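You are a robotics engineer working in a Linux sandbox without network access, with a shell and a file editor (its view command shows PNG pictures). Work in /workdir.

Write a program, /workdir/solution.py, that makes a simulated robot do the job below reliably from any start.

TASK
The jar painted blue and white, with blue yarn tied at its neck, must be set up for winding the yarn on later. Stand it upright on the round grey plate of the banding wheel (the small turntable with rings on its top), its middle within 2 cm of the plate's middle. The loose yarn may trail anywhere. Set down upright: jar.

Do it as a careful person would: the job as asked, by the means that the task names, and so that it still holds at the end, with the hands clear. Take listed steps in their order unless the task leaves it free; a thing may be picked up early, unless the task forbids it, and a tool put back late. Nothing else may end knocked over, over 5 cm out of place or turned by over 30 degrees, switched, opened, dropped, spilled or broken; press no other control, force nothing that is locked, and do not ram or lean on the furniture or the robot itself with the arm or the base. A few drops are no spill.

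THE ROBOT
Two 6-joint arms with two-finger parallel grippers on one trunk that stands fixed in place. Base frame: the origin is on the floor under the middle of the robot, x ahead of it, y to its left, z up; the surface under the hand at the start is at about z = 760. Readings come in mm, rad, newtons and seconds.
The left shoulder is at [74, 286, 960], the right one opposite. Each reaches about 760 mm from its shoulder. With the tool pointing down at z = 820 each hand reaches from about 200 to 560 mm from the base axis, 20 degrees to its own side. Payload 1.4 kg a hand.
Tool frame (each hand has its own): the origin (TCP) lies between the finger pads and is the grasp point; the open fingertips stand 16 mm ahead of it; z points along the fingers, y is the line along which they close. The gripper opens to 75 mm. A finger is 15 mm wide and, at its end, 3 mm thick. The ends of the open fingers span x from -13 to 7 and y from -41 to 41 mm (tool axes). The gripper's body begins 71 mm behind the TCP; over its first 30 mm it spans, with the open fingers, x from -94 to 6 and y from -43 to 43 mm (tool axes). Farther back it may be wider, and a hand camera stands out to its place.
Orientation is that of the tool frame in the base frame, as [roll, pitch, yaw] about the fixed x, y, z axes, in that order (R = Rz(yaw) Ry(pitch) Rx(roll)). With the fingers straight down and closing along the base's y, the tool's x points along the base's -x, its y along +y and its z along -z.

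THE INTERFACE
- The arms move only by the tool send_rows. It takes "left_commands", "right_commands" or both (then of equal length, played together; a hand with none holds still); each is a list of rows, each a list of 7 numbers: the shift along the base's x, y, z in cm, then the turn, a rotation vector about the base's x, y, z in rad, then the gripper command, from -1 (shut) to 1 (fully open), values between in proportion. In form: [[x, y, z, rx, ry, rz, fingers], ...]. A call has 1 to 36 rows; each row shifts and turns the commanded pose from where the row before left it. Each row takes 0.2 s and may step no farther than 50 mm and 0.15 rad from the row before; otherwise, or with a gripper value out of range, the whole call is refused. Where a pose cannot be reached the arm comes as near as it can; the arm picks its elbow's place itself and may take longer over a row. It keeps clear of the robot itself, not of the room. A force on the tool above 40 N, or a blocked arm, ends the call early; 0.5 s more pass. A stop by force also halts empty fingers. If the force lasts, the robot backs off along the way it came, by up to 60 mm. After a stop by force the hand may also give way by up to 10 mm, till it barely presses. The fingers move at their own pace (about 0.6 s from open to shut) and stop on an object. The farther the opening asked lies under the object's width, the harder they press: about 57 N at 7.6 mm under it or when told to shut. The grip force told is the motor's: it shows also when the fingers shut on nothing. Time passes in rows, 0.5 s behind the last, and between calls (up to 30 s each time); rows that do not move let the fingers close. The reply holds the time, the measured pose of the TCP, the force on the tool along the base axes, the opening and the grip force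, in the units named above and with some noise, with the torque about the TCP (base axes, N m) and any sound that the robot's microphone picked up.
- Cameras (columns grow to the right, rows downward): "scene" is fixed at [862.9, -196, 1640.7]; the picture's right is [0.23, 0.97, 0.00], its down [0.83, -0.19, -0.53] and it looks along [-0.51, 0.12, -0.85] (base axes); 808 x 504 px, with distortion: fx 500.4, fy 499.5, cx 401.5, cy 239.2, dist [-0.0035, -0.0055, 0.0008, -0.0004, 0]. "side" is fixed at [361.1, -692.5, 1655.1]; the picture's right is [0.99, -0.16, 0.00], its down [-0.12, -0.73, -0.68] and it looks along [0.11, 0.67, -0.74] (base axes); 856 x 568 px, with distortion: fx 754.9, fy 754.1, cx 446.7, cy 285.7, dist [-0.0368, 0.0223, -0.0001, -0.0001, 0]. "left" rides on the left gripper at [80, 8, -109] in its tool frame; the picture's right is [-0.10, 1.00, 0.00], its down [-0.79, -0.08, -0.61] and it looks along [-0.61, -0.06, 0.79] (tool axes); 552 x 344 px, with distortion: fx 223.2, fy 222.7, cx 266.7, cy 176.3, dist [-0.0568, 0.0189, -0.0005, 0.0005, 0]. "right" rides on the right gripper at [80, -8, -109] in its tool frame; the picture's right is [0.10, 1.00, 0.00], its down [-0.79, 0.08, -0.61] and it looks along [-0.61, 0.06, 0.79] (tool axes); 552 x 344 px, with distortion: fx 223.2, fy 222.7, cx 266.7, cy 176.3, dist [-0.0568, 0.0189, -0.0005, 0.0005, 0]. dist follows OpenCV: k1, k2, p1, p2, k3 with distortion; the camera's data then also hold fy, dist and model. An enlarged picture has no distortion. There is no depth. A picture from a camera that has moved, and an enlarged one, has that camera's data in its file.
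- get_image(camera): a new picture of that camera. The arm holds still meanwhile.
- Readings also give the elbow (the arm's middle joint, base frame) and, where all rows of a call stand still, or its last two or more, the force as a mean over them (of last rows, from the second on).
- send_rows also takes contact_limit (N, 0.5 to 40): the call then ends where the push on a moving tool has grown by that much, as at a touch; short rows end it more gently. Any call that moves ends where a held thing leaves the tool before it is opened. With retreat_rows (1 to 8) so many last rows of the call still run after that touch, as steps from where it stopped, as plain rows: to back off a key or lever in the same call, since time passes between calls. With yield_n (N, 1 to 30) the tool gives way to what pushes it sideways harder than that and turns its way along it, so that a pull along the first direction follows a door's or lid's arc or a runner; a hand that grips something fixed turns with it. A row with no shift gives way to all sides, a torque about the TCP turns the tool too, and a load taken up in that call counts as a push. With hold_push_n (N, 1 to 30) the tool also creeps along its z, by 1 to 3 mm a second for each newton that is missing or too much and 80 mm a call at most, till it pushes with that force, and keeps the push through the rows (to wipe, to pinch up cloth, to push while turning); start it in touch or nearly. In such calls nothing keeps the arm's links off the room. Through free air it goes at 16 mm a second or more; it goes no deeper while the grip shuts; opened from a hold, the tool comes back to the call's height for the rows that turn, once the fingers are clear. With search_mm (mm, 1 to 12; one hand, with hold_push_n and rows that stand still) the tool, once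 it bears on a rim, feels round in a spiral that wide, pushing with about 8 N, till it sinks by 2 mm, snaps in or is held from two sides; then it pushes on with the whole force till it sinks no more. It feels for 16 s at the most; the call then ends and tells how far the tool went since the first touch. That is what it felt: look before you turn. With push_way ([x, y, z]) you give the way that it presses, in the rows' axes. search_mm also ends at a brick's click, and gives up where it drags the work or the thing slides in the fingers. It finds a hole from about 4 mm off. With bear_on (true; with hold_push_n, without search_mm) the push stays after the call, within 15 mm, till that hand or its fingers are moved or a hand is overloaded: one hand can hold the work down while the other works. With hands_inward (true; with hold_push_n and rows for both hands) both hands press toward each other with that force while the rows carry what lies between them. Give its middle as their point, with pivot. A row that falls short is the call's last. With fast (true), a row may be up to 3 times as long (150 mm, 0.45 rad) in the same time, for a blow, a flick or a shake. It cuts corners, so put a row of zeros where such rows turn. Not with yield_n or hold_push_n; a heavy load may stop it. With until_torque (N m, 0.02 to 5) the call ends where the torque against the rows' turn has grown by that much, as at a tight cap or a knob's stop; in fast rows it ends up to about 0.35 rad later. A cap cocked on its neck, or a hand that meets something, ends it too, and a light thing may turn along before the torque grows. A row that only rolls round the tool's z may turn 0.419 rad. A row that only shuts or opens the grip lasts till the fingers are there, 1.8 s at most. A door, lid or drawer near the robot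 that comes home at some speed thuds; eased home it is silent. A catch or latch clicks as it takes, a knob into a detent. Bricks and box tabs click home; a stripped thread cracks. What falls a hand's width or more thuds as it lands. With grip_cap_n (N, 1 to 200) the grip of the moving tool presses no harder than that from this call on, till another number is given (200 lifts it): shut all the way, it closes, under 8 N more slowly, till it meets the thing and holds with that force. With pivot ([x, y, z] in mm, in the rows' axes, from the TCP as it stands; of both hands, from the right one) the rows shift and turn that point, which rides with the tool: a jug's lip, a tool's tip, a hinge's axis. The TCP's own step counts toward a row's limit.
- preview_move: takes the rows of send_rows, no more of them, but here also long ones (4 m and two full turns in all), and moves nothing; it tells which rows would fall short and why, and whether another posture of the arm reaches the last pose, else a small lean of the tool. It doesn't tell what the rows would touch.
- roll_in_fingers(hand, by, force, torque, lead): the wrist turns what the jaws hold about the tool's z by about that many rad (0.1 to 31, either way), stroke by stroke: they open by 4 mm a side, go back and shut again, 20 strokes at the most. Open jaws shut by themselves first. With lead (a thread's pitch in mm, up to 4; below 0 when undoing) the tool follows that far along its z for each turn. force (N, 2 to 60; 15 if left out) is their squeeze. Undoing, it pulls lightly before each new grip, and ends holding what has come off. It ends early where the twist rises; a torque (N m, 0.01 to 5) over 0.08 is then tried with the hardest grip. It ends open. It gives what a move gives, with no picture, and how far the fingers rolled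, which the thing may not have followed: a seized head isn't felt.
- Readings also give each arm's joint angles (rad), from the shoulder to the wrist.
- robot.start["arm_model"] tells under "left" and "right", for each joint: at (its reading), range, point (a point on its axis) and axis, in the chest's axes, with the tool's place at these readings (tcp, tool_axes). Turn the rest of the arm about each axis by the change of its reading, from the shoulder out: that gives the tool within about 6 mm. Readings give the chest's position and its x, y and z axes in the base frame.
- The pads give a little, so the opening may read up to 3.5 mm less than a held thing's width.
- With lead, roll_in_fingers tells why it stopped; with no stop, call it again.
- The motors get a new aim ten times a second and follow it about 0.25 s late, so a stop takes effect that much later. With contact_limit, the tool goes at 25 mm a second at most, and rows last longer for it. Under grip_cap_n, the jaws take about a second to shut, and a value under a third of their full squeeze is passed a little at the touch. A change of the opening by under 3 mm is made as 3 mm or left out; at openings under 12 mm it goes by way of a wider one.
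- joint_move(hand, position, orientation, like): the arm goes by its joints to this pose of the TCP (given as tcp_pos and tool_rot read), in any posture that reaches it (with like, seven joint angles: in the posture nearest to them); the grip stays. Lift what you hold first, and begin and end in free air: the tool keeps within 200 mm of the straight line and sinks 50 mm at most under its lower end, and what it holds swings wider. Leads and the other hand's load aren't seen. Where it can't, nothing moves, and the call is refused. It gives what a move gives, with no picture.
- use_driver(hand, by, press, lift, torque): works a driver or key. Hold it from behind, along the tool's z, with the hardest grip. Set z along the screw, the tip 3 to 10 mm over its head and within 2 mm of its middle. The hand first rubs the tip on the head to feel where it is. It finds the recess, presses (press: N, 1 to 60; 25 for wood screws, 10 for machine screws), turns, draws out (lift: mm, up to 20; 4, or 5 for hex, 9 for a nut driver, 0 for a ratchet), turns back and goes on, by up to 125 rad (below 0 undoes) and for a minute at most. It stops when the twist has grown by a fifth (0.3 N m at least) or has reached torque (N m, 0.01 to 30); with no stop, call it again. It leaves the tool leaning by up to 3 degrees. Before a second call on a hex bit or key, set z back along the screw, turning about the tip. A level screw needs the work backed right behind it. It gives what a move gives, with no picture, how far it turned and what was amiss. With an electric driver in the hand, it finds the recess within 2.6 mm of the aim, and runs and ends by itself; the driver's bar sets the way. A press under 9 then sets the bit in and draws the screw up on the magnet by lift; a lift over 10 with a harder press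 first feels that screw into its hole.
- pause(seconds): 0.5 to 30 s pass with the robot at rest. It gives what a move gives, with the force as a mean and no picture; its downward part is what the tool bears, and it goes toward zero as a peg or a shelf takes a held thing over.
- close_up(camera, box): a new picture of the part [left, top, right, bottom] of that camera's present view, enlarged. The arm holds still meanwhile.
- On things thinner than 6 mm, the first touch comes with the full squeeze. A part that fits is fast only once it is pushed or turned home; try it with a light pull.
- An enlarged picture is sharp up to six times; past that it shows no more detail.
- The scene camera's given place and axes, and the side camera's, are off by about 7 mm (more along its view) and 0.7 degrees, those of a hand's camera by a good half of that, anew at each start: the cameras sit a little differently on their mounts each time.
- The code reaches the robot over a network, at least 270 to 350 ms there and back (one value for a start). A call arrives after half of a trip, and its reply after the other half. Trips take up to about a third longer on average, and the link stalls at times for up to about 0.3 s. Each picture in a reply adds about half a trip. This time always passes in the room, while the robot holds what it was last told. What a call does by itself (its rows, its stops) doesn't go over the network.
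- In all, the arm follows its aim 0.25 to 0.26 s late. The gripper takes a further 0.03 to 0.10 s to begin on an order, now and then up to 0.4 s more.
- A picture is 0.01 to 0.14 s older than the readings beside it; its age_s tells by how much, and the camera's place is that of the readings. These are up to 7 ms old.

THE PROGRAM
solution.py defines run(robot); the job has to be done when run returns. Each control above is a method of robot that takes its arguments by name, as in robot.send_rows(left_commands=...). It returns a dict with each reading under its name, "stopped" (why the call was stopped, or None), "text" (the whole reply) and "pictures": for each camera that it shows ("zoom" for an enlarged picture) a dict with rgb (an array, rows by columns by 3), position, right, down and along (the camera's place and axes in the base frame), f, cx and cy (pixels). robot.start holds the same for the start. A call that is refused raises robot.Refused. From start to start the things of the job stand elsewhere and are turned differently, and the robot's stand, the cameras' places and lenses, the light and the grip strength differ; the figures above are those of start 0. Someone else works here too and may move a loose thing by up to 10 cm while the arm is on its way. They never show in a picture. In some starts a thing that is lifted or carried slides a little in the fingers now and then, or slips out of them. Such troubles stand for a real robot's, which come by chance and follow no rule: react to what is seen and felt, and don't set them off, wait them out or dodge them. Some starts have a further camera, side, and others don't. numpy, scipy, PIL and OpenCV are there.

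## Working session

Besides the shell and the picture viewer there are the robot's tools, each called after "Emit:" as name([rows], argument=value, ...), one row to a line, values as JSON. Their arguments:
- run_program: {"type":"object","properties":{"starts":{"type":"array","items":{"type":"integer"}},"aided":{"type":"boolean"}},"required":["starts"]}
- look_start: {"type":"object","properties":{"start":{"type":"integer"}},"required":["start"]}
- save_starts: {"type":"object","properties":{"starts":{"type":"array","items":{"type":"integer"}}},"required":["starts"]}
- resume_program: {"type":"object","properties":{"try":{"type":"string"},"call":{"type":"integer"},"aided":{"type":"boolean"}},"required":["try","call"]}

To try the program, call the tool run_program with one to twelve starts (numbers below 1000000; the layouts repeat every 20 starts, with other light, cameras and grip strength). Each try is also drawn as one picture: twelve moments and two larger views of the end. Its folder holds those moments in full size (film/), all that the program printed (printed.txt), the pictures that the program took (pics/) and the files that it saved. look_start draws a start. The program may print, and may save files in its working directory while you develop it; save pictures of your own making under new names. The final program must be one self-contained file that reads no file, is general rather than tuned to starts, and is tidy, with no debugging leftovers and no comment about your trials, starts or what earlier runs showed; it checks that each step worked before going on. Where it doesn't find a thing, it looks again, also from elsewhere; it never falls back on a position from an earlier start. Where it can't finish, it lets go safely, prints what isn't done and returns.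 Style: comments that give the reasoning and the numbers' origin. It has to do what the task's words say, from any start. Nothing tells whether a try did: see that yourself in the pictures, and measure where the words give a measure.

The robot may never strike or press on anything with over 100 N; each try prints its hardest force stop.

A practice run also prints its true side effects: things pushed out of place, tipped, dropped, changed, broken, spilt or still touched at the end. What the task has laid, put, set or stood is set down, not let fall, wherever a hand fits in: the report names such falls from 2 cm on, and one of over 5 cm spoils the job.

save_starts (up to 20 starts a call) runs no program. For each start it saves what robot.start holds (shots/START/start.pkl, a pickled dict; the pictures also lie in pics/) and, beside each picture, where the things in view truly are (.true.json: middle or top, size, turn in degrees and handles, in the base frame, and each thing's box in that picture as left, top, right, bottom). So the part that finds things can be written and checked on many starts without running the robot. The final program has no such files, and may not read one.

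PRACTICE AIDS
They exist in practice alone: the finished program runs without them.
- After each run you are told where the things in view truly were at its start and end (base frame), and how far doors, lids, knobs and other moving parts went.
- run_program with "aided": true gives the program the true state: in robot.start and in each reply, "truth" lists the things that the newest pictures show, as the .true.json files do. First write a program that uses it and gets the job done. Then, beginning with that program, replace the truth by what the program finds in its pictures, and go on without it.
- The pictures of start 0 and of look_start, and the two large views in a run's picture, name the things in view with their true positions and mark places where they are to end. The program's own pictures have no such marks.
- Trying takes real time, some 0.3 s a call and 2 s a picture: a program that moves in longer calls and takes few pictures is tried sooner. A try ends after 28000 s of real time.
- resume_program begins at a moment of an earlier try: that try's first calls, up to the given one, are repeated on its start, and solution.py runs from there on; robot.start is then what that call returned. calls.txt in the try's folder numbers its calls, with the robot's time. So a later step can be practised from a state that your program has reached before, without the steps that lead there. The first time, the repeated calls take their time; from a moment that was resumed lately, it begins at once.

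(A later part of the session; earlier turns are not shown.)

```bash
cd /workdir; ls runs | tail; ls runs/020*; ls runs/020*/* | head -40
```

```text
018_start17
019_start6
020_start0
020_start1
020_start16
020_start17
020_start2
020_start4
020_start5
020_start6
runs/020_start0:
calls.txt
film
film.png
log.pkl
pics
printed.txt
solution.py
trace.txt

runs/020_start1:
calls.txt
film
film.png
log.pkl
pics
printed.txt
solution.py
trace.txt

runs/020_start16:
calls.txt
film
film.png
log.pkl
pics
printed.txt
solution.py
trace.txt

runs/020_start17:
calls.txt
film
film.png
log.pkl
pics
printed.txt
solution.py
trace.txt

runs/020_start2:
calls.txt
film
film.png
log.pkl
pics
printed.txt
solution.py
trace.txt

runs/020_start4:
calls.txt
film
film.png
log.pkl
pics
printed.txt
solution.py
trace.txt

runs/020_start5:
calls.txt
film
film.png
log.pkl
pics
printed.txt
solution.py
trace.txt

runs/020_start6:
calls.txt
film
film.png
log.pkl
pics
printed.txt
solution.py
trace.txt
runs/020_start0/calls.txt
runs/020_start0/film.png
runs/020_start0/log.pkl
runs/020_start0/printed.txt
runs/020_start0/solution.py
runs/020_start0/trace.txt
runs/020_start1/calls.txt
runs/020_start1/film.png
runs/020_start1/log.pkl
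runs/020_start1/printed.txt
runs/020_start1/solution.py
runs/020_start1/trace.txt
runs/020_start16/calls.txt
runs/020_start16/film.png
runs/020_start16/log.pkl
runs/020_start16/printed.txt
runs/020_start16/solution.py
runs/020_start16/trace.txt
runs/020_start17/calls.txt
runs/020_start17/film.png
runs/020_start17/log.pkl
runs/020_start17/printed.txt
runs/020_start17/solution.py
runs/020_start17/trace.txt
runs/020_start2/calls.txt
runs/020_start2/film.png
runs/020_start2/log.pkl
runs/020_start2/printed.txt
runs/020_start2/solution.py
runs/020_start2/trace.txt
runs/020_start4/calls.txt
runs/020_start4/film.png
runs/020_start4/log.pkl
runs/020_start4/printed.txt
runs/020_start4/solution.py
runs/020_start4/trace.txt
runs/020_start5/calls.txt
runs/020_start5/film.png
runs/020_start5/log.pkl
runs/020_start5/printed.txt
```

```bash
cd /workdir; grep -v ' plate \| way ' runs/020_start1/trace.txt | cut -c1-170
```

```text
  0.0 survey <[748.5 -90.  763.6] t[0.4 0.4] s0.81> <[502.7 190.  828.8] t[0.6 0.2] s0.95> T[763.0, -89.0] 760.0 0
  0.0 survey <[771.1 -82.  759.8] t[-0.2 -0.9] s0.84> <[524.2 195.  821.1] t[-0.1 -0.1] s0.90> 
  0.0 sided [-106, -14] 
 20.9 far <[772.8 -84.1 773.6] t[-1.7  1.1] s0.80> [0.2 2.1 1.3] 0.8 T[763.0, -89.0] 760.0 0
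 20.9 sided [106, 14, 6] 
 20.9 plan right 130.0 85.0 0.0 (array([-95.7, -29. ,   0. ]), np.float64(-40.00000000000001)) 
 32.2 approach 90 <[761.2 -89.3 774.8] t[-2.3  0.5] s0.65> [-75.7   3.   23.2] yaw 40 T[763.0, -89.0] 760.0 0
 35.3 approach 45 <[761.7 -91.3 773.4] t[-2.3  0.3] s0.52> [-42.4   4.3  22.5] yaw 39 T[763.0, -89.0] 760.0 0
 38.4 approach 18 <[762.  -90.8 772.3] t[-2.5  0.3] s0.43> [-17.2   1.2  10.6] yaw 38 T[763.0, -89.0] 760.0 0
 41.1 approach 3 <[762.7 -90.  772.1] t[-2.6  0.1] s0.46> [-3.9 -0.4  1.9] yaw 37 T[763.0, -89.0] 760.0 0
 43.5 look <[763.6 -89.9 772.5] t[-2.4 -0.7] s0.46> [-3.5  1.6  1.6] 63.4 T[764.0, -90.0] 760.0 1
 50.4 carry [ -4.1   2.9 -10.7] 1.8 63.4 T[764.0, -91.0] 760.0 1
 52.1 carry [ -4.1   1.1 -10.9] 2.8 63.4 T[764.0, -92.0] 760.0 2
 53.8 carry [ -4.1  -1.  -11.5] 3.4 63.4 T[764.0, -94.0] 760.0 2
 55.5 carry [ -4.6  -2.6 -11.3] 4.0 63.4 T[764.0, -95.0] 759.0 2
 57.1 carry [ -3.8  -5.6 -11.1] 4.9 63.4 T[765.0, -99.0] 759.0 2
 59.0 carry [-3.5 -3.5 -7.3] 9.6 63.4 T[765.0, -99.0] 764.0 2
 60.7 carry [ 0.7 -0.9 -0.6] 21.0 63.4 T[768.0, -96.0] 776.0 1
 60.7 look <[768.6 -94.5 793.2] t[-2.6 -0.9] s0.44> [-3.6  1.3  1.5] 63.4 T[768.0, -96.0] 777.0 1
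SETBACK n row 15 (right hand): the held thing left the tool; the commanded pose is now the measured one 65.8 63
 75.0 carry [ 1.8 -1.3  7.8] 84.1 74.8 T[754.0, -122.0] 760.0 0
 76.7 carry [-0.4 -0.4 -0.8] 95.3 74.8 T[754.0, -122.0] 760.0 0
 78.4 carry [-0.9  0.6 -1.1] 106.2 74.8 T[754.0, -122.0] 760.0 0
 78.4 look <[ 746.3 -100.9  882.8] t[-2.4  1.1] s0.03> [-3.9  1.1 -3. ] 74.8 T[754.0, -122.0] 760.0 0
 97.0 survey <[ 739.3 -123.   764.9] t[0.5 0.4] s0.82> <[503.5 189.3 829.7] t[0.6 0.3] s0.96> T[754.0, -122.0] 760.0 0
 97.0 survey <[ 761.7 -115.   759.9] t[-0.4 -0.6] s0.81> <[524.2 195.3 821.9] t[-0.2 -0.2] s0.91> 
 97.0 sided [101, 10] 
109.7 far <[ 762.5 -118.2  773.1] t[-1.7  1.3] s0.73> [0.4 2.1 0.3] 0.8 T[754.0, -122.0] 760.0 0
109.7 sided [100, 10, 5] 
109.7 plan right 116.0 75.0 19.6 None 
120.3 approach 90 <[ 757.2 -127.2  771.2] t[-2.9  1.5] s0.67> [-77.    3.9  55.6] yaw 13 T[754.0, -122.0] 760.0 0
123.4 approach 45 <[ 755.8 -122.8  770.3] t[-3.   1.1] s0.63> [-45.2  -6.3  48.2] yaw 15 T[754.0, -122.0] 760.0 0
126.4 approach 18 <[ 756.3 -120.4  770.2] t[-3.   1.1] s0.54> [-19.8  -3.1  37.2] yaw 15 T[754.0, -122.0] 760.0 0
129.4 approach 3 <[ 757.4 -118.2  770.4] t[-3.2  0.9] s0.67> [-3.7 -0.2 30.6] yaw 15 T[754.0, -122.0] 760.0 0
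131.7 sink [-0.6 -0.6 21. ] 74.8 T[754.0, -122.0] 760.0 0
133.4 sink [ 0.6 -0.2 13.7] 74.8 T[754.0, -122.0] 760.0 0
135.2 sink [ 1.4 -0.4  8.9] 74.8 T[754.0, -122.0] 760.0 0
136.9 sink [0.8 0.3 1.3] 74.8 T[754.0, -122.0] 760.0 0
138.6 look <[ 755.8 -117.8  771.1] t[-2.8  0.7] s0.44> [1.6 0.1 0.4] 72.5 T[753.0, -122.0] 760.0 0
145.6 carry [ -4.6   1.  -10.9] 1.8 72.5 T[753.0, -122.0] 760.0 1
147.3 carry [ -8.8  -0.4 -10.7] 3.1 72.5 T[750.0, -123.0] 759.0 2
149.0 carry [ -6.2  -1.2 -10.7] 4.4 72.5 T[752.0, -124.0] 760.0 2
150.8 carry [ 0.9 -0.8 -4.7] 11.7 72.5 T[757.0, -124.0] 769.0 0
150.8 look <[ 760.2 -123.6  782.1] t[-2.6  0.9] s0.43> [1.9 0.  0.4] 72.5 T[757.0, -124.0] 769.0 0
152.9 carry [ -3.5  -1.  -18. ] 10.0 72.5 T[754.0, -124.0] 765.0 1
SETBACK in row 8 (right hand): the held thing left the tool; the commanded pose is now the measured one 155.8 48
161.2 carry [1.9 1.  9.5] 69.7 75.0 T[735.0, -104.0] 760.0 2
162.9 carry [-1.4  0.5 -3.1] 78.6 75.0 T[735.0, -104.0] 760.0 2
164.6 carry [-1.8 -0.3 -9.3] 81.3 75.0 T[735.0, -104.0] 760.0 2
166.2 carry [-1.4 -0.  -7.9] 85.4 75.0 T[735.0, -104.0] 760.0 2
167.9 carry [-0.5 -0.3 -5.5] 91.9 75.0 T[735.0, -104.0] 760.0 2
167.9 look <[707.3 -78.9 856.8] t[-2.8  0.6] s0.09> [27.6 -0.8  5. ] 75.0 T[735.0, -104.0] 760.0 2
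183.8 survey <[ 718.3 -106.3  764.2] t[1.6 1.2] s0.81> <[503.5 189.5 829.7] t[0.7 0.5] s0.96> T[735.0, -104.0] 760.0 2
183.8 survey <[741.2 -98.7 760.2] t[ 1.1 -0. ] s0.79> <[524.2 195.3 821.9] t[-0.2 -0.2] s0.91> 
183.8 sided [100, 8] 
196.2 far <[ 742.7 -102.2  774. ] t[-0.5  2.1] s0.77> [0.4 2.1 0.3] 0.8 T[735.0, -104.0] 760.0 2
196.2 sided [100, 8, 8] 
196.2 plan right 116.0 75.0 13.9 None 
206.5 approach 90 <[ 736.6 -110.2  772.8] t[-1.7  2. ] s0.71> [-76.5   3.8  58.1] yaw 13 T[735.0, -104.0] 760.0 2
209.5 approach 45 <[ 735.  -104.8  771.9] t[-1.9  1.5] s0.71> [-46.4  -6.3  44.2] yaw 14 T[735.0, -104.0] 760.0 2
212.4 approach 18 <[ 737.2 -101.5  772.1] t[-1.9  1.5] s0.59> [-20.6  -2.6  35.2] yaw 14 T[735.0, -104.0] 760.0 2
215.1 approach 3 <[ 737.4 -100.7  772. ] t[-2.2  1.3] s0.68> [-2.4  0.  32.1] yaw 15 T[735.0, -104.0] 760.0 2
217.5 sink [-0.7  0.1 23. ] 75.0 T[735.0, -104.0] 760.0 2
219.2 sink [ 1.8 -0.8 19.1] 75.0 T[735.0, -104.0] 760.0 2
220.8 sink [ 0.8  0.2 12.1] 75.0 T[735.0, -104.0] 760.0 2
222.5 sink [-1.  -0.2  3.5] 75.0 T[735.0, -104.0] 760.0 2
224.0 sink [-1.3  0.5 -3.1] 75.0 T[735.0, -104.0] 760.0 2
225.7 look <[ 734.8 -101.5  771.9] t[-3.  2.] s0.42> [ 2.8 -1.6 -3.6] 72.5 T[735.0, -103.0] 760.0 2
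233.0 carry [ -4.5   1.2 -11.2] 0.8 72.5 T[734.0, -104.0] 760.0 2
234.8 carry [ -6.2  -0.1 -11.1] 1.7 72.5 T[733.0, -105.0] 759.0 3
236.5 carry [ -5.7  -3.1 -10.6] 3.1 72.5 T[733.0, -108.0] 759.0 4
238.2 carry [ -3.7  -2.  -10. ] 5.1 72.5 T[735.0, -107.0] 762.0 3
239.9 carry [-1.7 -0.5 -8.9] 8.2 72.5 T[736.0, -107.0] 765.0 3
241.6 carry [-0.   0.1 -5. ] 15.2 72.5 T[738.0, -107.0] 772.0 2
241.6 look <[ 738.4 -106.5  787.3] t[-2.9  2.3] s0.41> [ 2.7 -2.  -3.7] 72.5 T[738.0, -107.0] 772.0 2
243.8 carry [ 0.9 -0.2  1.3] 29.3 72.5 T[738.0, -107.0] 786.0 2
SETBACK in row 5 (right hand): the held thing left the tool; the commanded pose is now the measured one 246.2 64
252.5 carry [1.8 3.6 9.8] 85.7 75.0 T[738.0, -93.0] 760.0 0
254.2 carry [-0.5 -0.5 -0.4] 97.3 75.0 T[738.0, -93.0] 760.0 0
255.9 carry [-0.4 -0.6 -1.6] 107.7 75.0 T[738.0, -93.0] 760.0 0
255.9 look <[724.5 -83.9 878.4] t[-3.1  2. ] s0.08> [15.9 -2.1 -2.8] 75.0 T[738.0, -93.0] 760.0 0
272.6 survey <[723.4 -94.5 764.6] t[0.3 0.4] s0.82> <[503.5 189.5 829.7] t[0.7 0.5] s0.96> T[738.0, -93.0] 760.0 0
272.6 survey <[745.7 -86.7 759.1] t[-0.2 -0.8] s0.81> <[524.2 195.3 821.9] t[-0.2 -0.2] s0.91> 
272.6 sided [100, 10] 
284.9 far <[746.7 -89.6 772.7] t[-1.7  1.3] s0.76> [0.4 2.1 0.3] 0.8 T[738.0, -93.0] 760.0 0
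284.9 sided [99, 10, 8] 
284.9 plan right 116.0 75.0 13.4 None 
295.1 approach 90 <[740.6 -98.1 771.9] t[-2.9  1.3] s0.69> [-75.5   4.8  58.1] yaw 13 T[738.0, -93.0] 760.0 0
298.2 approach 45 <[738.1 -93.6 771. ] t[-2.6  0.9] s0.68> [-45.8  -6.4  45.5] yaw 14 T[738.0, -93.0] 760.0 0
301.1 approach 18 <[740.2 -90.  771.4] t[-2.6  1.1] s0.60> [-21.5  -2.1  33.9] yaw 15 T[738.0, -93.0] 760.0 0
303.8 approach 3 <[740.2 -89.1 771. ] t[-2.8  0.8] s0.60> [-2.7 -1.6 31.2] yaw 15 T[738.0, -93.0] 760.0 0
306.1 sink [-0.7  0.6 22. ] 75.0 T[738.0, -93.0] 760.0 0
307.9 sink [ 1.   0.1 16. ] 75.0 T[738.0, -93.0] 760.0 0
309.6 sink [ 1.5 -0.3 10.6] 75.0 T[738.0, -93.0] 760.0 0
311.4 sink [ 1.2 -0.5  5.7] 75.0 T[738.0, -93.0] 760.0 0
312.9 sink [-0.6  0.1 -2.2] 75.0 T[737.0, -93.0] 760.0 0
315.0 look <[737.5 -89.3 771.2] t[-2.6  0.5] s0.43> [ 1.7 -0.5 -2.4] 72.5 T[737.0, -92.0] 760.0 0
322.6 carry [ -3.2   2.5 -11.1] 1.1 72.5 T[737.0, -93.0] 760.0 0
324.4 carry [ -6.4  -0.8 -10.8] 2.3 72.5 T[735.0, -95.0] 759.0 2
326.0 carry [ -5.9  -1.5 -11.4] 2.9 72.5 T[736.0, -96.0] 759.0 2
327.7 carry [ -4.4  -1.6 -11.1] 3.8 72.5 T[737.0, -97.0] 760.0 1
329.4 carry [ -3.9  -1.5 -11.5] 4.3 72.5 T[737.0, -97.0] 760.0 1
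331.1 carry [-1.1 -1.6 -3.5] 12.7 72.5 T[739.0, -96.0] 768.0 1
331.1 look <[740.3 -94.8 783.5] t[-1.8  0.2] s0.45> [ 1.2  0.1 -2.2] 72.5 T[739.0, -96.0] 768.0 1
333.4 carry [5.3 2.1 8.3] 36.3 72.5 T[742.0, -96.0] 792.0 1
337.7 carry [ 0.5 -8.  -1.4] 26.6 72.3 T[621.0, 52.0] 780.0 2
337.7 look <[621.   55.5 798.2] t[-2.9  1.9] s0.42> [ 1.8 -0.3 -2.7] 72.3 T[621.0, 52.0] 780.0 2
345.5 carry [ 0.1  2.9 -4.1] 88.9 72.3 T[620.0, 56.0] 844.0 1
345.5 look <[621.1  58.4 859.6] t[-2.4 -0.4] s0.38> [ 1.4  0.5 -2.4] 72.3 T[620.0, 56.0] 844.0 1
349.7 carry [ 4.3 -0.5 23. ] 111.0 72.3 T[520.0, 188.0] 864.0 2
349.7 look <[520.1 196.8 882.1] t[-4.4 -2.1] s0.49> [ 1.6 -0.9 -2.7] 72.3 T[520.0, 188.0] 864.0 2
356.4 carry [-0.3 -0.5  0.4] 88.4 72.3 T[516.0, 190.0] 842.0 1
358.1 carry [-0.1 -0.4  1.6] 84.0 72.3 T[516.0, 191.0] 838.0 1
359.8 carry [-0.   1.3  1.4] 79.4 72.3 T[516.0, 192.0] 833.0 1
361.6 carry [-0.3  1.   0.7] 74.1 72.3 T[515.0, 192.0] 828.0 1
363.3 carry [-0.1 -0.1 -0.4] 67.7 72.3 T[516.0, 191.0] 821.0 1
365.0 carry [1.2 1.4 4.2] 65.9 72.3 T[516.0, 193.0] 820.0 1
366.7 carry [1.6 2.7 6.1] 66.0 72.3 T[516.0, 194.0] 820.0 1
368.4 carry [1.8 2.7 5.8] 65.8 72.3 T[516.0, 194.0] 820.0 1
372.7 carry [ 1.4  1.4 -1.8] 80.6 75.0 T[516.0, 194.0] 820.0 0
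374.5 carry [-0.9 -1.2 -6.1] 86.5 75.0 T[516.0, 194.0] 820.0 0
376.2 carry [ 0.4 -0.5 -1. ] 97.5 75.0 T[516.0, 194.0] 820.0 0
377.8 carry [0.8 0.1 0.7] 110.2 75.0 T[516.0, 194.0] 820.0 0
379.5 carry [1.1 0.2 1. ] 123.2 75.0 T[516.0, 194.0] 820.0 0
379.5 look <[522.4 214.2 903.6] t[-3.2 -0.5] s0.15> [ -9.5  -5.8 -11.7] 75.0 T[516.0, 194.0] 820.0 0
394.6 survey <[501.4 192.  827.6] t[1.4 0.2] s0.60> <[503.5 189.5 829.7] t[0.7 0.5] s0.96> T[516.0, 194.0] 820.0 0
394.6 survey <[522.7 199.4 822.3] t[-0.5 -0.7] s0.66> <[524.2 195.3 821.9] t[-0.2 -0.2] s0.91> 
394.6 sided [-79, -23] 
done 4.4
```

```bash
cd /workdir; grep -v ' plate \| way \| approach \| sink \| sided ' runs/020_start6/trace.txt | cut -c1-150 | head -70; echo; grep -v ' plate \| way ' runs/020_start4/trace.txt | cut -c1-150 | head -20
```

```text
  0.0 survey <[669.5  11.4 763. ] t[-0.2 -0.1] s0.84> <[477.7  79.8 824.5] t[0.  0.2] s0.87> T[672.0, 13.0] 760.0 0
  0.0 survey <[658.8  11.4 756.3] t[0.2 0.2] s0.73> <[468.4  81.1 820.3] t[0.3 0.2] s0.95> 
 18.7 far <[663.9   6.1 744.7] t[ 3.3 -0. ] s0.68> [-4.9  2.6  4.7] 0.8 T[672.0, 13.0] 760.0 0
 18.7 plan right 116.0 70.0 -9.7 None 
 46.4 look <[670.5  10.6 752.4] t[ 2.5 -0.5] s0.35> [-0.2  0.2 -1.9] 72.1 T[672.0, 13.0] 760.0 0
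 52.1 carry [ -6.4  -0.8 -10.8] 1.2 72.1 T[672.0, 12.0] 760.0 1
 53.8 carry [ -6.8  -2.  -10.9] 2.2 72.1 T[671.0, 11.0] 760.0 2
 55.4 carry [ -6.9  -4.6 -10.8] 3.4 72.1 T[672.0, 9.0] 760.0 2
 57.1 carry [-1.3 -2.4 -6.5] 8.9 72.1 T[676.0, 10.0] 766.0 1
 58.8 carry [ -1.9  -1.4 -12.1] 8.8 72.1 T[675.0, 10.0] 766.0 1
 60.4 carry [ 0.2 -0.2 -1.8] 19.0 72.1 T[677.0, 10.0] 776.0 1
 60.4 look <[676.    9.  770.2] t[ 3.9 -0.5] s0.43> [-2.5  0.6 -0.6] 72.1 T[677.0, 10.0] 776.0 1
 62.4 carry [ 0.4 -0.2 -1.1] 26.9 72.1 T[677.0, 10.0] 784.0 0
SETBACK n row 10 (right hand): the held thing left the tool; the commanded pose is now the measured one 65.1 67
 71.1 carry [1.  0.5 5.6] 84.4 74.9 T[643.0, 30.0] 759.0 3
 72.7 carry [-1.  -0.3 -6. ] 90.4 74.9 T[643.0, 30.0] 759.0 3
 74.4 carry [-0.9 -0.8 -4.4] 98.1 74.9 T[643.0, 30.0] 759.0 3
 76.1 carry [-0.7 -0.8 -9. ] 101.1 74.9 T[643.0, 30.0] 759.0 3
 77.7 carry [-0.2 -0.1 -3.5] 109.5 74.9 T[643.0, 30.0] 759.0 3
 77.7 look <[650.1  23.8 864. ] t[4.1 0.3] s0.08> [ 5.   6.3 -4.7] 74.9 T[643.0, 30.0] 759.0 3
 93.5 survey <[636.6  28.  763. ] t[ 2.2 -0.7] s0.83> <[477.4  79.6 824.2] t[0.  0.2] s0.88> T[643.0, 30.0] 759.0 3
 93.5 survey <[626.4  29.4 756.7] t[ 2.5 -0.1] s0.73> <[468.8  80.8 820.8] t[0.2 0.3] s0.97> 
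107.4 far <[630.2  24.  748.4] t[5.8 0.2] s0.59> [-4.9  2.6  4.7] 0.8 T[643.0, 30.0] 759.0 3
107.4 plan right 130.0 65.0 -0.7 (array([-63.2, -82.5,   0. ]), np.float64(-2.8107074163163035)) 
130.5 look <[638.3  26.5 752.5] t[5. 0.] s0.64> [0.3 0.1 2.2] 63.3 T[644.0, 31.0] 760.0 2
136.0 carry [ -7.3  -1.7 -10.7] 1.4 63.3 T[643.0, 28.0] 760.0 3
137.7 carry [ -8.1  -4.  -10.9] 2.5 63.3 T[643.0, 26.0] 760.0 4
139.3 carry [-6.6 -5.9 -9.4] 5.1 63.3 T[644.0, 24.0] 763.0 4
141.0 carry [ 0.9 -2.7 -7.2] 9.9 63.3 T[650.0, 25.0] 768.0 2
142.6 carry [ -2.3  -2.3 -11.9] 10.0 63.3 T[648.0, 25.0] 768.0 3
144.3 carry [ 1.3 -0.5  1.5] 23.5 63.3 T[651.0, 26.0] 781.0 2
144.3 look <[645.6  24.6 775.9] t[ 4.8 -0. ] s0.68> [ 0.2 -0.2  2.2] 63.3 T[651.0, 26.0] 782.0 2
SETBACK n row 16 (right hand): the held thing left the tool; the commanded pose is now the measured one 148.9 52
154.7 carry [ 2.1 -0.1  5.4] 68.6 74.9 T[618.0, -5.0] 762.0 0
156.3 carry [-1.1 -1.3 -6.8] 73.8 74.9 T[618.0, -5.0] 762.0 0
158.0 carry [-0.4 -0.7 -1.5] 84.4 74.9 T[618.0, -5.0] 762.0 0
159.7 carry [-0.7 -0.7 -5.1] 91.3 74.9 T[618.0, -5.0] 762.0 0
159.7 look <[614.8 -19.1 861.2] t[ 5.7 -0.2] s0.08> [ -4.5   1.1 -15.8] 74.9 T[618.0, -5.0] 762.0 0
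174.4 survey <[614.8  -8.4 763.3] t[-0.3 -0.2] s0.83> <[477.4  79.6 824.2] t[0.  0.2] s0.88> T[618.0, -5.0] 762.0 0
174.4 survey <[605.   -7.2 758.2] t[0.1 0.2] s0.71> <[468.8  80.8 820.8] t[0.2 0.3] s0.97> 
187.2 far <[607.8 -11.6 747.9] t[3.3 0.6] s0.70> [-4.9  2.8  4.5] 0.9 T[618.0, -5.0] 762.0 0
187.2 plan right 116.0 60.0 -2.9 None 
214.1 look <[616.6  -7.4 753.1] t[ 3.  -0.2] s0.55> [-3.7 -0.5  3. ] 72.4 T[618.0, -5.0] 762.0 0
219.7 carry [ -6.4   0.4 -11.3] -0.4 72.4 T[617.0, -7.0] 762.0 1
221.3 carry [ -8.9  -3.9 -10.6] 1.0 72.4 T[616.0, -10.0] 761.0 2
223.0 carry [ -7.9  -4.4 -11.4] 1.6 72.4 T[616.0, -11.0] 761.0 2
224.7 carry [-3.  -4.  -8.6] 5.0 72.4 T[620.0, -11.0] 765.0 1
226.3 carry [-0.  -1.7 -6.8] 10.2 72.4 T[623.0, -10.0] 771.0 1
226.3 look <[621.7 -11.3 765. ] t[ 3.7 -0.2] s0.54> [-4.5 -0.4  2.4] 72.4 T[623.0, -10.0] 771.0 1
228.6 carry [3.3 0.9 2.1] 30.1 72.4 T[625.0, -9.0] 790.0 0
230.0 carry [2.4 2.  3.5] 31.5 72.4 T[622.0, -5.0] 792.0 1
230.0 look <[621.4  -4.4 785.8] t[ 3.1 -1.2] s0.51> [-4.7 -0.3  2.3] 72.4 T[622.0, -5.0] 792.0 1
236.8 carry [ 0.  -0.3 -6.8] 86.2 71.8 T[621.0, -2.0] 844.0 3
236.8 look <[617.   -3.1 839.4] t[ 4.7 -1.4] s0.56> [-2.2 -1.1  3.7] 71.8 T[621.0, -2.0] 845.0 3
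241.6 carry [ 3.  -1.2 11.1] 99.1 71.8 T[486.0, 84.0] 858.0 3
241.6 look <[482.8  83.1 853.4] t[ 4.1 -1.6] s0.61> [-2.7 -1.4  3.7] 71.8 T[486.0, 84.0] 858.0 3
248.0 carry [-1.2  0.2  3.1] 91.1 71.8 T[483.0, 82.0] 851.0 3
249.7 carry [1.  1.3 6.6] 91.7 71.8 T[484.0, 83.0] 851.0 3
251.3 carry [1.3 0.9 3.9] 89.6 71.8 T[484.0, 83.0] 849.0 3
253.0 carry [0.2 0.2 3.2] 86.8 71.8 T[483.0, 82.0] 847.0 3
254.7 carry [-1.3 -0.3 -1.2] 79.6 71.8 T[483.0, 82.0] 840.0 3
256.3 carry [ 0.2 -0.6  1.3] 74.9 71.8 T[484.0, 83.0] 835.0 3
258.0 carry [-0.9  0.1 -2.6] 66.3 71.8 T[483.0, 82.0] 826.0 3
259.7 carry [0.2 0.8 1.3] 61.5 71.8 T[484.0, 83.0] 822.0 3
261.3 carry [2.7 1.9 3.8] 59.3 71.8 T[485.0, 84.0] 819.0 3
263.0 carry [3.3 2.3 5.9] 59.2 71.8 T[486.0, 84.0] 819.0 3
264.7 carry [3.2 2.8 5.8] 59.0 71.8 T[486.0, 84.0] 819.0 3
266.3 carry [4.2 3.  5.7] 58.7 71.8 T[486.0, 85.0] 819.0 3
270.7 carry [-1.7  0.8 -6. ] 64.9 74.9 T[487.0, 83.0] 820.0 0
272.4 carry [-0.4 -0.2 -3.2] 73.7 74.9 T[487.0, 83.0] 820.0 0

  0.0 survey <[718.7 -51.2 758.6] t[-0.5  0.1] s0.69> <[455.1  55.5 820.8] t[0.1 0.1] s0.95> T[709.0, -54.0] 760.0 0
  0.0 survey <[710.2 -61.2 757.1] t[-0.5 -0.2] s0.88> <[446.2  41.4 820.7] t[-0.   0.3] s0.87> 
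  0.0 sided [-8, -9] 
 18.0 far <[710.6 -51.3 758.2] t[ 0.7 -0.8] s0.73> [-0.4  0.2  2.5] 0.8 T[709.0, -54.0] 760.0 0
 18.0 sided [8, 9, 85] 
 18.0 plan right 130.0 70.0 0.0 (array([-93.4, -35.7,   0. ]), np.float64(-39.99999999999999)) 
 28.1 approach 90 <[710.2 -51.5 759.4] t[ 0.3 -0.5] s0.69> [-85.7  -2.6  28.1] yaw 70 T[709.0, -54.0] 760.0 0
 31.4 approach 45 <[710.3 -49.3 759.4] t[ 0.  -0.8] s0.47> [-46.6  -2.2  15. ] yaw 69 T[709.0, -54.0] 760.0 0
 34.5 approach 18 <[716.7 -43.8 761.3] t[-0.6  0.3] s0.38> [-24.8  -6.8   5.3] yaw 70 T[709.0, -54.0] 760.0 0
SETBACK the jar is no longer where it was seen 34.5 None
 50.6 survey <[718.6 -51.3 758.3] t[-0.5  0.2] s0.71> <[455.4  55.5 821.2] t[0.1 0.2] s0.96> T[709.0, -54.0] 760.0 0
 50.6 survey <[710.3 -61.  757.5] t[-0.5 -0.1] s0.88> <[446.3  41.4 820.8] t[-0.   0.2] s0.89> 
 50.6 sided [-8, -9] 
 62.7 far <[709.2 -48.7 758.6] t[ 0.7 -0.7] s0.76> [-0.4  0.2  2.5] 0.8 T[709.0, -54.0] 760.0 0
 62.7 sided [-8, -9, -84] 
 62.7 plan right 130.0 70.0 0.0 (array([-93.2, -36.1,   0. ]), np.float64(-40.0)) 
 72.6 approach 90 <[708.8 -49.  759.4] t[ 0.4 -0.3] s0.63> [-87.4  -2.9  28.1] yaw 70 T[709.0, -54.0] 760.0 0
 75.8 approach 45 <[710.1 -48.4 759.4] t[ 0.1 -0.7] s0.49> [-46.6   1.1  14.8] yaw 68 T[709.0, -54.0] 760.0 0
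 78.8 approach 18 <[717.3 -44.5 761. ] t[-0.5  0.4] s0.41> [-26.   -3.    6.1] yaw 70 T[709.0, -54.0] 760.0 0
 81.7 approach 3 <[710.7 -50.4 759.9] t[-1.   0.5] s0.54> [5.7 2.6 3.4] yaw 69 T[709.0, -54.0] 760.0 0
```

```bash
cd /workdir; grep -v ' plate ' runs/020_start16/trace.txt | cut -c1-150; cat runs/020_start1/printed.txt
```

```text
  0.0 survey <[584.2 -35.1 755. ] t[-1.4  1.4] s0.82> <[443.7  55.7 812.3] t[-0.1  0. ] s0.96> T[583.0, -38.0] 760.0 2
  0.0 survey <[591.1 -46.8 760.1] t[-1.6  1.2] s0.71> <[449.6  43.4 823.8] t[-0.3  0.2] s0.88> 
  0.0 sided [15, 83] 
 18.5 far <[578.4 -36.8 751.7] t[1.4 2.2] s0.79> [-1.3  1.1 -4.7] 0.8 T[583.0, -38.0] 760.0 2
 18.5 sided [-15, -83, -102] 
 18.5 plan left 116.0 60.0 -38.1 None 
 26.5 approach 90 <[580.3 -37.4 758. ] t[1.3 2.5] s0.66> [-89.3  -2.6  47.3] yaw -13 T[583.0, -38.0] 760.0 2
 29.9 approach 45 <[578.6 -39.8 758.1] t[1.2 2.5] s0.71> [-48.4   5.9  47.3] yaw -13 T[583.0, -38.0] 760.0 2
 32.9 approach 18 <[580.5 -39.3 758.2] t[0.4 2.8] s0.72> [-18.2  -0.5  32.6] yaw -12 T[583.0, -38.0] 760.0 2
 35.3 approach 3 <[580.6 -39.1 758.5] t[0.5 2.9] s0.69> [-3.3 -1.3 30.7] yaw -10 T[583.0, -38.0] 760.0 2
 37.5 sink [ 0.8  1.2 25.4] 75.0 T[583.0, -38.0] 760.0 2
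 39.1 sink [ 2.1  1.5 20.7] 75.0 T[583.0, -38.0] 760.0 2
 40.8 sink [ 2.   0.8 17.4] 75.0 T[583.0, -38.0] 760.0 2
 42.4 sink [ 2.5  2.1 16.6] 75.0 T[583.0, -38.0] 760.0 2
 44.1 sink [ 4.1  0.7 15.9] 75.0 T[583.0, -39.0] 760.0 2
 45.8 sink [ 4.3  0.3 14.5] 75.0 T[582.0, -39.0] 760.0 2
 47.4 sink [ 3.3  1.  14.1] 75.0 T[582.0, -39.0] 760.0 2
 49.1 sink [ 3.2  1.5 13.6] 75.0 T[582.0, -39.0] 760.0 2
SETBACK the fingers did not get to their place on the jar 49.1 0
 53.7 carry [ -4.4   3.2 -11.3] 0.7 75.0 T[582.0, -39.0] 759.0 2
 55.3 carry [ -7.9   5.5 -11.2] 1.4 75.0 T[581.0, -39.0] 760.0 2
 57.0 carry [ -6.3   5.1 -11.2] 2.3 75.0 T[582.0, -39.0] 760.0 2
 58.6 carry [ -5.9   5.7 -11.1] 3.1 75.0 T[582.0, -39.0] 759.0 2
 60.3 carry [ -5.    5.9 -12. ] 3.1 75.0 T[583.0, -38.0] 760.0 2
 61.9 carry [-4.4  3.5 -9.7] 5.4 75.0 T[583.0, -38.0] 760.0 2
 63.6 carry [ 0.8 -1.2  1.9] 19.3 75.0 T[583.0, -38.0] 760.0 2
 65.2 carry [ 0.7 -0.6 -1. ] 30.3 75.0 T[583.0, -38.0] 760.0 2
 66.9 carry [ 0.4 -0.4  2.3] 44.7 75.0 T[583.0, -38.0] 760.0 2
 66.9 look <[579.8 -38.1 794.2] t[1.6 2.4] s0.22> [ 5.5  1.2 22.6] 75.0 T[583.0, -38.0] 760.0 2
 82.2 survey <[583.2 -34.9 754.4] t[-1.4  1.3] s0.81> <[444.   55.5 813. ] t[-0.1  0.1] s0.97> T[583.0, -38.0] 760.0 2
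 82.2 survey <[590.  -46.5 760.7] t[-1.6  1.3] s0.75> <[449.6  43.4 823.9] t[-0.4  0.3] s0.89> 
 82.2 sided [-14, -89] 
 95.2 far <[576.5 -39.4 752. ] t[1.4 2.1] s0.78> [-1.3  1.1 -4.7] 0.8 T[583.0, -38.0] 760.0 2
 95.2 sided [-14, -88, -102] 
 95.2 plan left 116.0 60.0 -40.2 None 
103.8 approach 90 <[579.5 -38.3 757.8] t[1.5 1.8] s0.75> [-88.9  -4.9  48.9] yaw -14 T[583.0, -38.0] 760.0 2
107.2 approach 45 <[577.5 -38.9 758.3] t[1.5 2. ] s0.65> [-46.9   4.4  45.2] yaw -14 T[583.0, -38.0] 760.0 2
110.1 approach 18 <[578.2 -39.8 758.2] t[1.6 2. ] s0.60> [-19.7  -0.5  35.4] yaw -15 T[583.0, -38.0] 760.0 2
112.5 approach 3 <[578.4 -39.  758.2] t[1.3 2.2] s0.59> [-1.4 -0.1 29.8] yaw -15 T[583.0, -38.0] 760.0 2
114.7 sink [ 1.   1.2 25.4] 75.0 T[583.0, -38.0] 760.0 2
116.4 sink [ 1.3  1.4 18.1] 75.0 T[583.0, -38.0] 760.0 2
118.2 sink [ 1.9 -0.2 13.8] 75.0 T[583.0, -38.0] 760.0 2
119.9 sink [0.3 0.1 5.2] 75.0 T[583.0, -38.0] 760.0 2
121.4 sink [-0.1 -0.  -1.6] 75.0 T[582.0, -38.0] 760.0 2
123.0 look <[579.1 -36.7 757.7] t[1.6 1.7] s0.57> [ 1.  -1.3 -1.2] 73.2 T[582.0, -38.0] 760.0 2
123.0 way scene <[582.9 -34.3 752.5] t[-2.1  0.9] s0.70> [-138.9   89.8   60.6] T[582.0, -38.0] 760.0 2
123.0 way side <[543.2 -36.5 763.2] t[ 0.2 -0.4] s0.06> [-93.6  79.9  60.7] T[582.0, -38.0] 760.0 2
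129.6 carry [ -7.5   4.4 -10.6] 0.9 73.2 T[581.0, -38.0] 762.0 0
131.3 carry [ -6.6   4.8 -11.5] 1.4 73.2 T[582.0, -38.0] 762.0 0
132.9 carry [-4.1  3.3 -7.2] 6.2 73.2 T[584.0, -39.0] 766.0 0
134.6 carry [-2.2  1.8 -8.8] 9.4 73.2 T[585.0, -40.0] 769.0 1
136.3 carry [-1.9  0.7 -8.2] 13.1 73.2 T[586.0, -41.0] 772.0 1
136.3 look <[583.2 -40.6 772.1] t[2.5 1.3] s0.63> [-1.  -2.1 -1.9] 73.2 T[586.0, -41.0] 772.0 1
138.3 carry [ 2.1 -1.8  2.9] 30.9 73.2 T[587.0, -42.0] 788.0 2
144.3 carry [-2.   8.3 -0.7] 27.3 72.2 T[573.0, -30.0] 787.0 7
144.3 way scene <[576.7 -18.7 781. ] t[-5.3 -4.8] s0.77> [-132.6   74.2   32. ] T[573.0, -30.0] 787.0 7
144.3 way side <[583.2 -29.3 793.8] t[-4.5 -5.5] s0.49> [-133.5   72.7   30.1] T[573.0, -31.0] 788.0 7
144.3 look <[577.2 -25.3 787.4] t[-0.7 -2.8] s0.60> [ 0.2 -3.2 -3.6] 72.2 T[573.0, -31.0] 788.0 7
151.8 carry [-0.8 -5.1 -4.3] 88.7 71.4 T[570.0, -33.0] 847.0 6
151.8 look <[576.1 -26.2 847.4] t[-1.5 -1.6] s0.60> [ 2.1 -1.9 -4. ] 71.4 T[570.0, -33.0] 847.0 6
158.4 carry [ 3.7  3.5 13.5] 101.5 71.4 T[442.0, 46.0] 861.0 6
158.4 look <[446.9  48.7 859.5] t[-2.5 -1.7] s0.64> [ 2.3 -1.  -3.7] 71.4 T[442.0, 46.0] 861.0 6
158.4 way scene <[446.5  56.2 854.4] t[-6.4 -2.1] s0.59> [ -2.4  -0.7 -41.3] T[442.0, 46.0] 861.0 6
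158.4 way side <[453.   43.5 866.2] t[-6.4 -2.3] s0.52> [ -3.3  -0.1 -42.3] T[442.0, 46.0] 861.0 6
164.8 carry [ 1.1 -0.7  9.4] 97.4 71.4 T[440.0, 45.0] 857.0 6
166.5 carry [-1.4 -0.5 -2. ] 89.5 71.4 T[439.0, 44.0] 850.0 6
168.2 carry [ 0.4 -0.8  1.8] 85.3 71.4 T[440.0, 44.0] 846.0 6
169.8 carry [ 0.1 -0.8  1.4] 80.7 71.4 T[440.0, 44.0] 841.0 6
171.4 carry [-0.1  0.5 -0.3] 74.4 71.4 T[439.0, 45.0] 835.0 6
173.1 carry [0.1 0.1 0.3] 68.7 71.4 T[440.0, 44.0] 829.0 6
174.7 carry [-0.8  0.  -0.2] 62.5 71.4 T[439.0, 45.0] 823.0 6
176.4 carry [ 2.6 -1.6  1.7] 58.2 71.4 T[441.0, 43.0] 818.0 6
178.0 carry [ 4.6 -2.5  6.3] 58.4 71.4 T[442.0, 42.0] 818.0 7
179.7 carry [ 4.5 -3.4  5.8] 58.2 71.4 T[443.0, 42.0] 818.0 7
181.4 carry [ 4.2 -3.2  5.7] 57.9 71.4 T[443.0, 42.0] 818.0 7
185.8 carry [-2.5  1.3 -3.3] 66.4 75.0 T[439.0, 39.0] 820.0 0
187.5 carry [-0.2 -0.7  1.3] 79.7 75.0 T[439.0, 39.0] 820.0 0
189.2 carry [-0.9 -0.1 -2.2] 89.5 75.0 T[439.0, 39.0] 820.0 0
190.8 carry [ 0.7 -0.3  0.9] 102.4 75.0 T[439.0, 39.0] 820.0 0
190.8 look <[443.8  49.  856.9] t[-2.3 -2.3] s0.07> [ 6.7  0.3 -0.1] 75.0 T[439.0, 39.0] 820.0 0
204.9 survey <[436.8  45.1 811.2] t[0.3 0.3] s0.55> <[444.   55.5 813. ] t[-0.1  0.1] s0.97> T[439.0, 39.0] 820.0 0
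204.9 survey <[442.8  34.9 822.3] t[-0.5  0.3] s0.70> <[449.6  43.4 823.9] t[-0.4  0.3] s0.89> 
204.9 sided [34, 10] 
done 10.9
SETBACK n row 15 (right hand): the held thing left the tool; the commanded pose is now the measured one 65.8 63
SETBACK in row 8 (right hand): the held thing left the tool; the commanded pose is now the measured one 155.8 48
SETBACK in row 5 (right hand): the held thing left the tool; the commanded pose is now the measured one 246.2 64
done 4.4
```

```bash
cd /workdir; ls runs/020_start6/pics | head -30; cat dev/util.py; cat dev/t10.py; ls runs/020_start6/pics/*right.json | head -3; cat $(ls runs/020_start6/pics/*right.json | sed -n 2p)
```

```text
000_left.json
000_left.png
000_right.json
000_right.png
000_scene.json
000_scene.png
000_side.json
000_side.png
001_scene.json
001_scene.png
002_zoom.json
002_zoom.png
003_zoom.json
003_zoom.png
004_side.json
004_side.png
005_zoom.json
005_zoom.png
006_zoom.json
006_zoom.png
011_right.json
011_right.png
012_zoom.json
012_zoom.png
015_zoom.json
015_zoom.png
017_zoom.json
017_zoom.png
020_zoom.json
020_zoom.png
import sys,json,glob,cv2,numpy as np
sys.path.insert(0,'dev'); from mont import mont
np.set_printoptions(precision=1,suppress=True,linewidth=200)
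def load(f):
    p=json.load(open(f[:-4]+'.json')); p={k:(np.array(v) if isinstance(v,list) else v) for k,v in p.items()}
    p['rgb']=cv2.imread(f)[:,:,::-1].copy(); return p
def draw(view,model,pose,im=None,col=(0,0,255)):
    if im is None: im=view.picture['rgb'][:,:,::-1].copy()
    P=model.edges((view.eye-pose.at)@pose.axes)[0]
    for u in view.project(P@pose.axes.T+pose.at):
        if np.isfinite(u).all() and abs(u).max()<1e4: cv2.circle(im,tuple(np.round(u).astype(int)),1,col,-1)
    return im
from util import *; import pickle,time
exec(open('dev/p1.py').read()+open('dev/p2.py').read()+open('dev/p3.py').read())
class R: pass
def show(p,jar): return '%s %s swing %.0f slant %.0f lean %.0f'%(p.arm.name,'S' if p.grip is SHOULDER_GRIP else 'N',(p.toward-p.arm.toward(jar.at))/DEG,askew(jar,p.toward)/DEG,p.lean/DEG)
for s in range(20):
    r=R(); r.start=pickle.load(open(f'shots/{s}/start.pkl','rb'))
    T={}
    for f in glob.glob(f'shots/{s}/pics/*.true.json'):
        for x in json.load(open(f))['things']: T[x['name']+('T' if 'top' in x else '')]=x
    J=T['leaf-patterned jar']; jar=Pose(np.r_[J['centre'][:2],760.],turn(J['yaw']*DEG*UP)); pl=Pose(np.array(T['banding wheelT']['top']),np.eye(3))
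    t=time.time(); arms=[Arm(r,n) for n in ('left','right')]; out=[]
    for k in range(3):
        p=choose_plan(arms,jar,pl); out.append(show(p,jar))
        if not p.turn_to: break
        out.append('-> %s turn %.0f |'%((p.turn_to[0]-jar.at)[:2],(p.turn_to[1]-p.toward)/DEG)); jar=Pose(p.turn_to[0],turn((p.turn_to[1]-p.toward)*UP)@jar.axes)
    print(s,*out,'%.1fs'%(time.time()-t))
runs/020_start6/pics/000_right.json
runs/020_start6/pics/011_right.json
runs/020_start6/pics/071_right.json
{"position": [404.8, -132.5, 1050.0], "right": [-0.5207, 0.8519, -0.0564], "down": [0.2277, 0.2023, 0.9525], "along": [0.8227, 0.4832, -0.2994], "f": 223.2, "cx": 266.7, "cy": 176.3, "fy": 222.7, "dist": [-0.0568, 0.0189, -0.0005, 0.0005, 0], "model": "radial", "age_s": 0.118}
```

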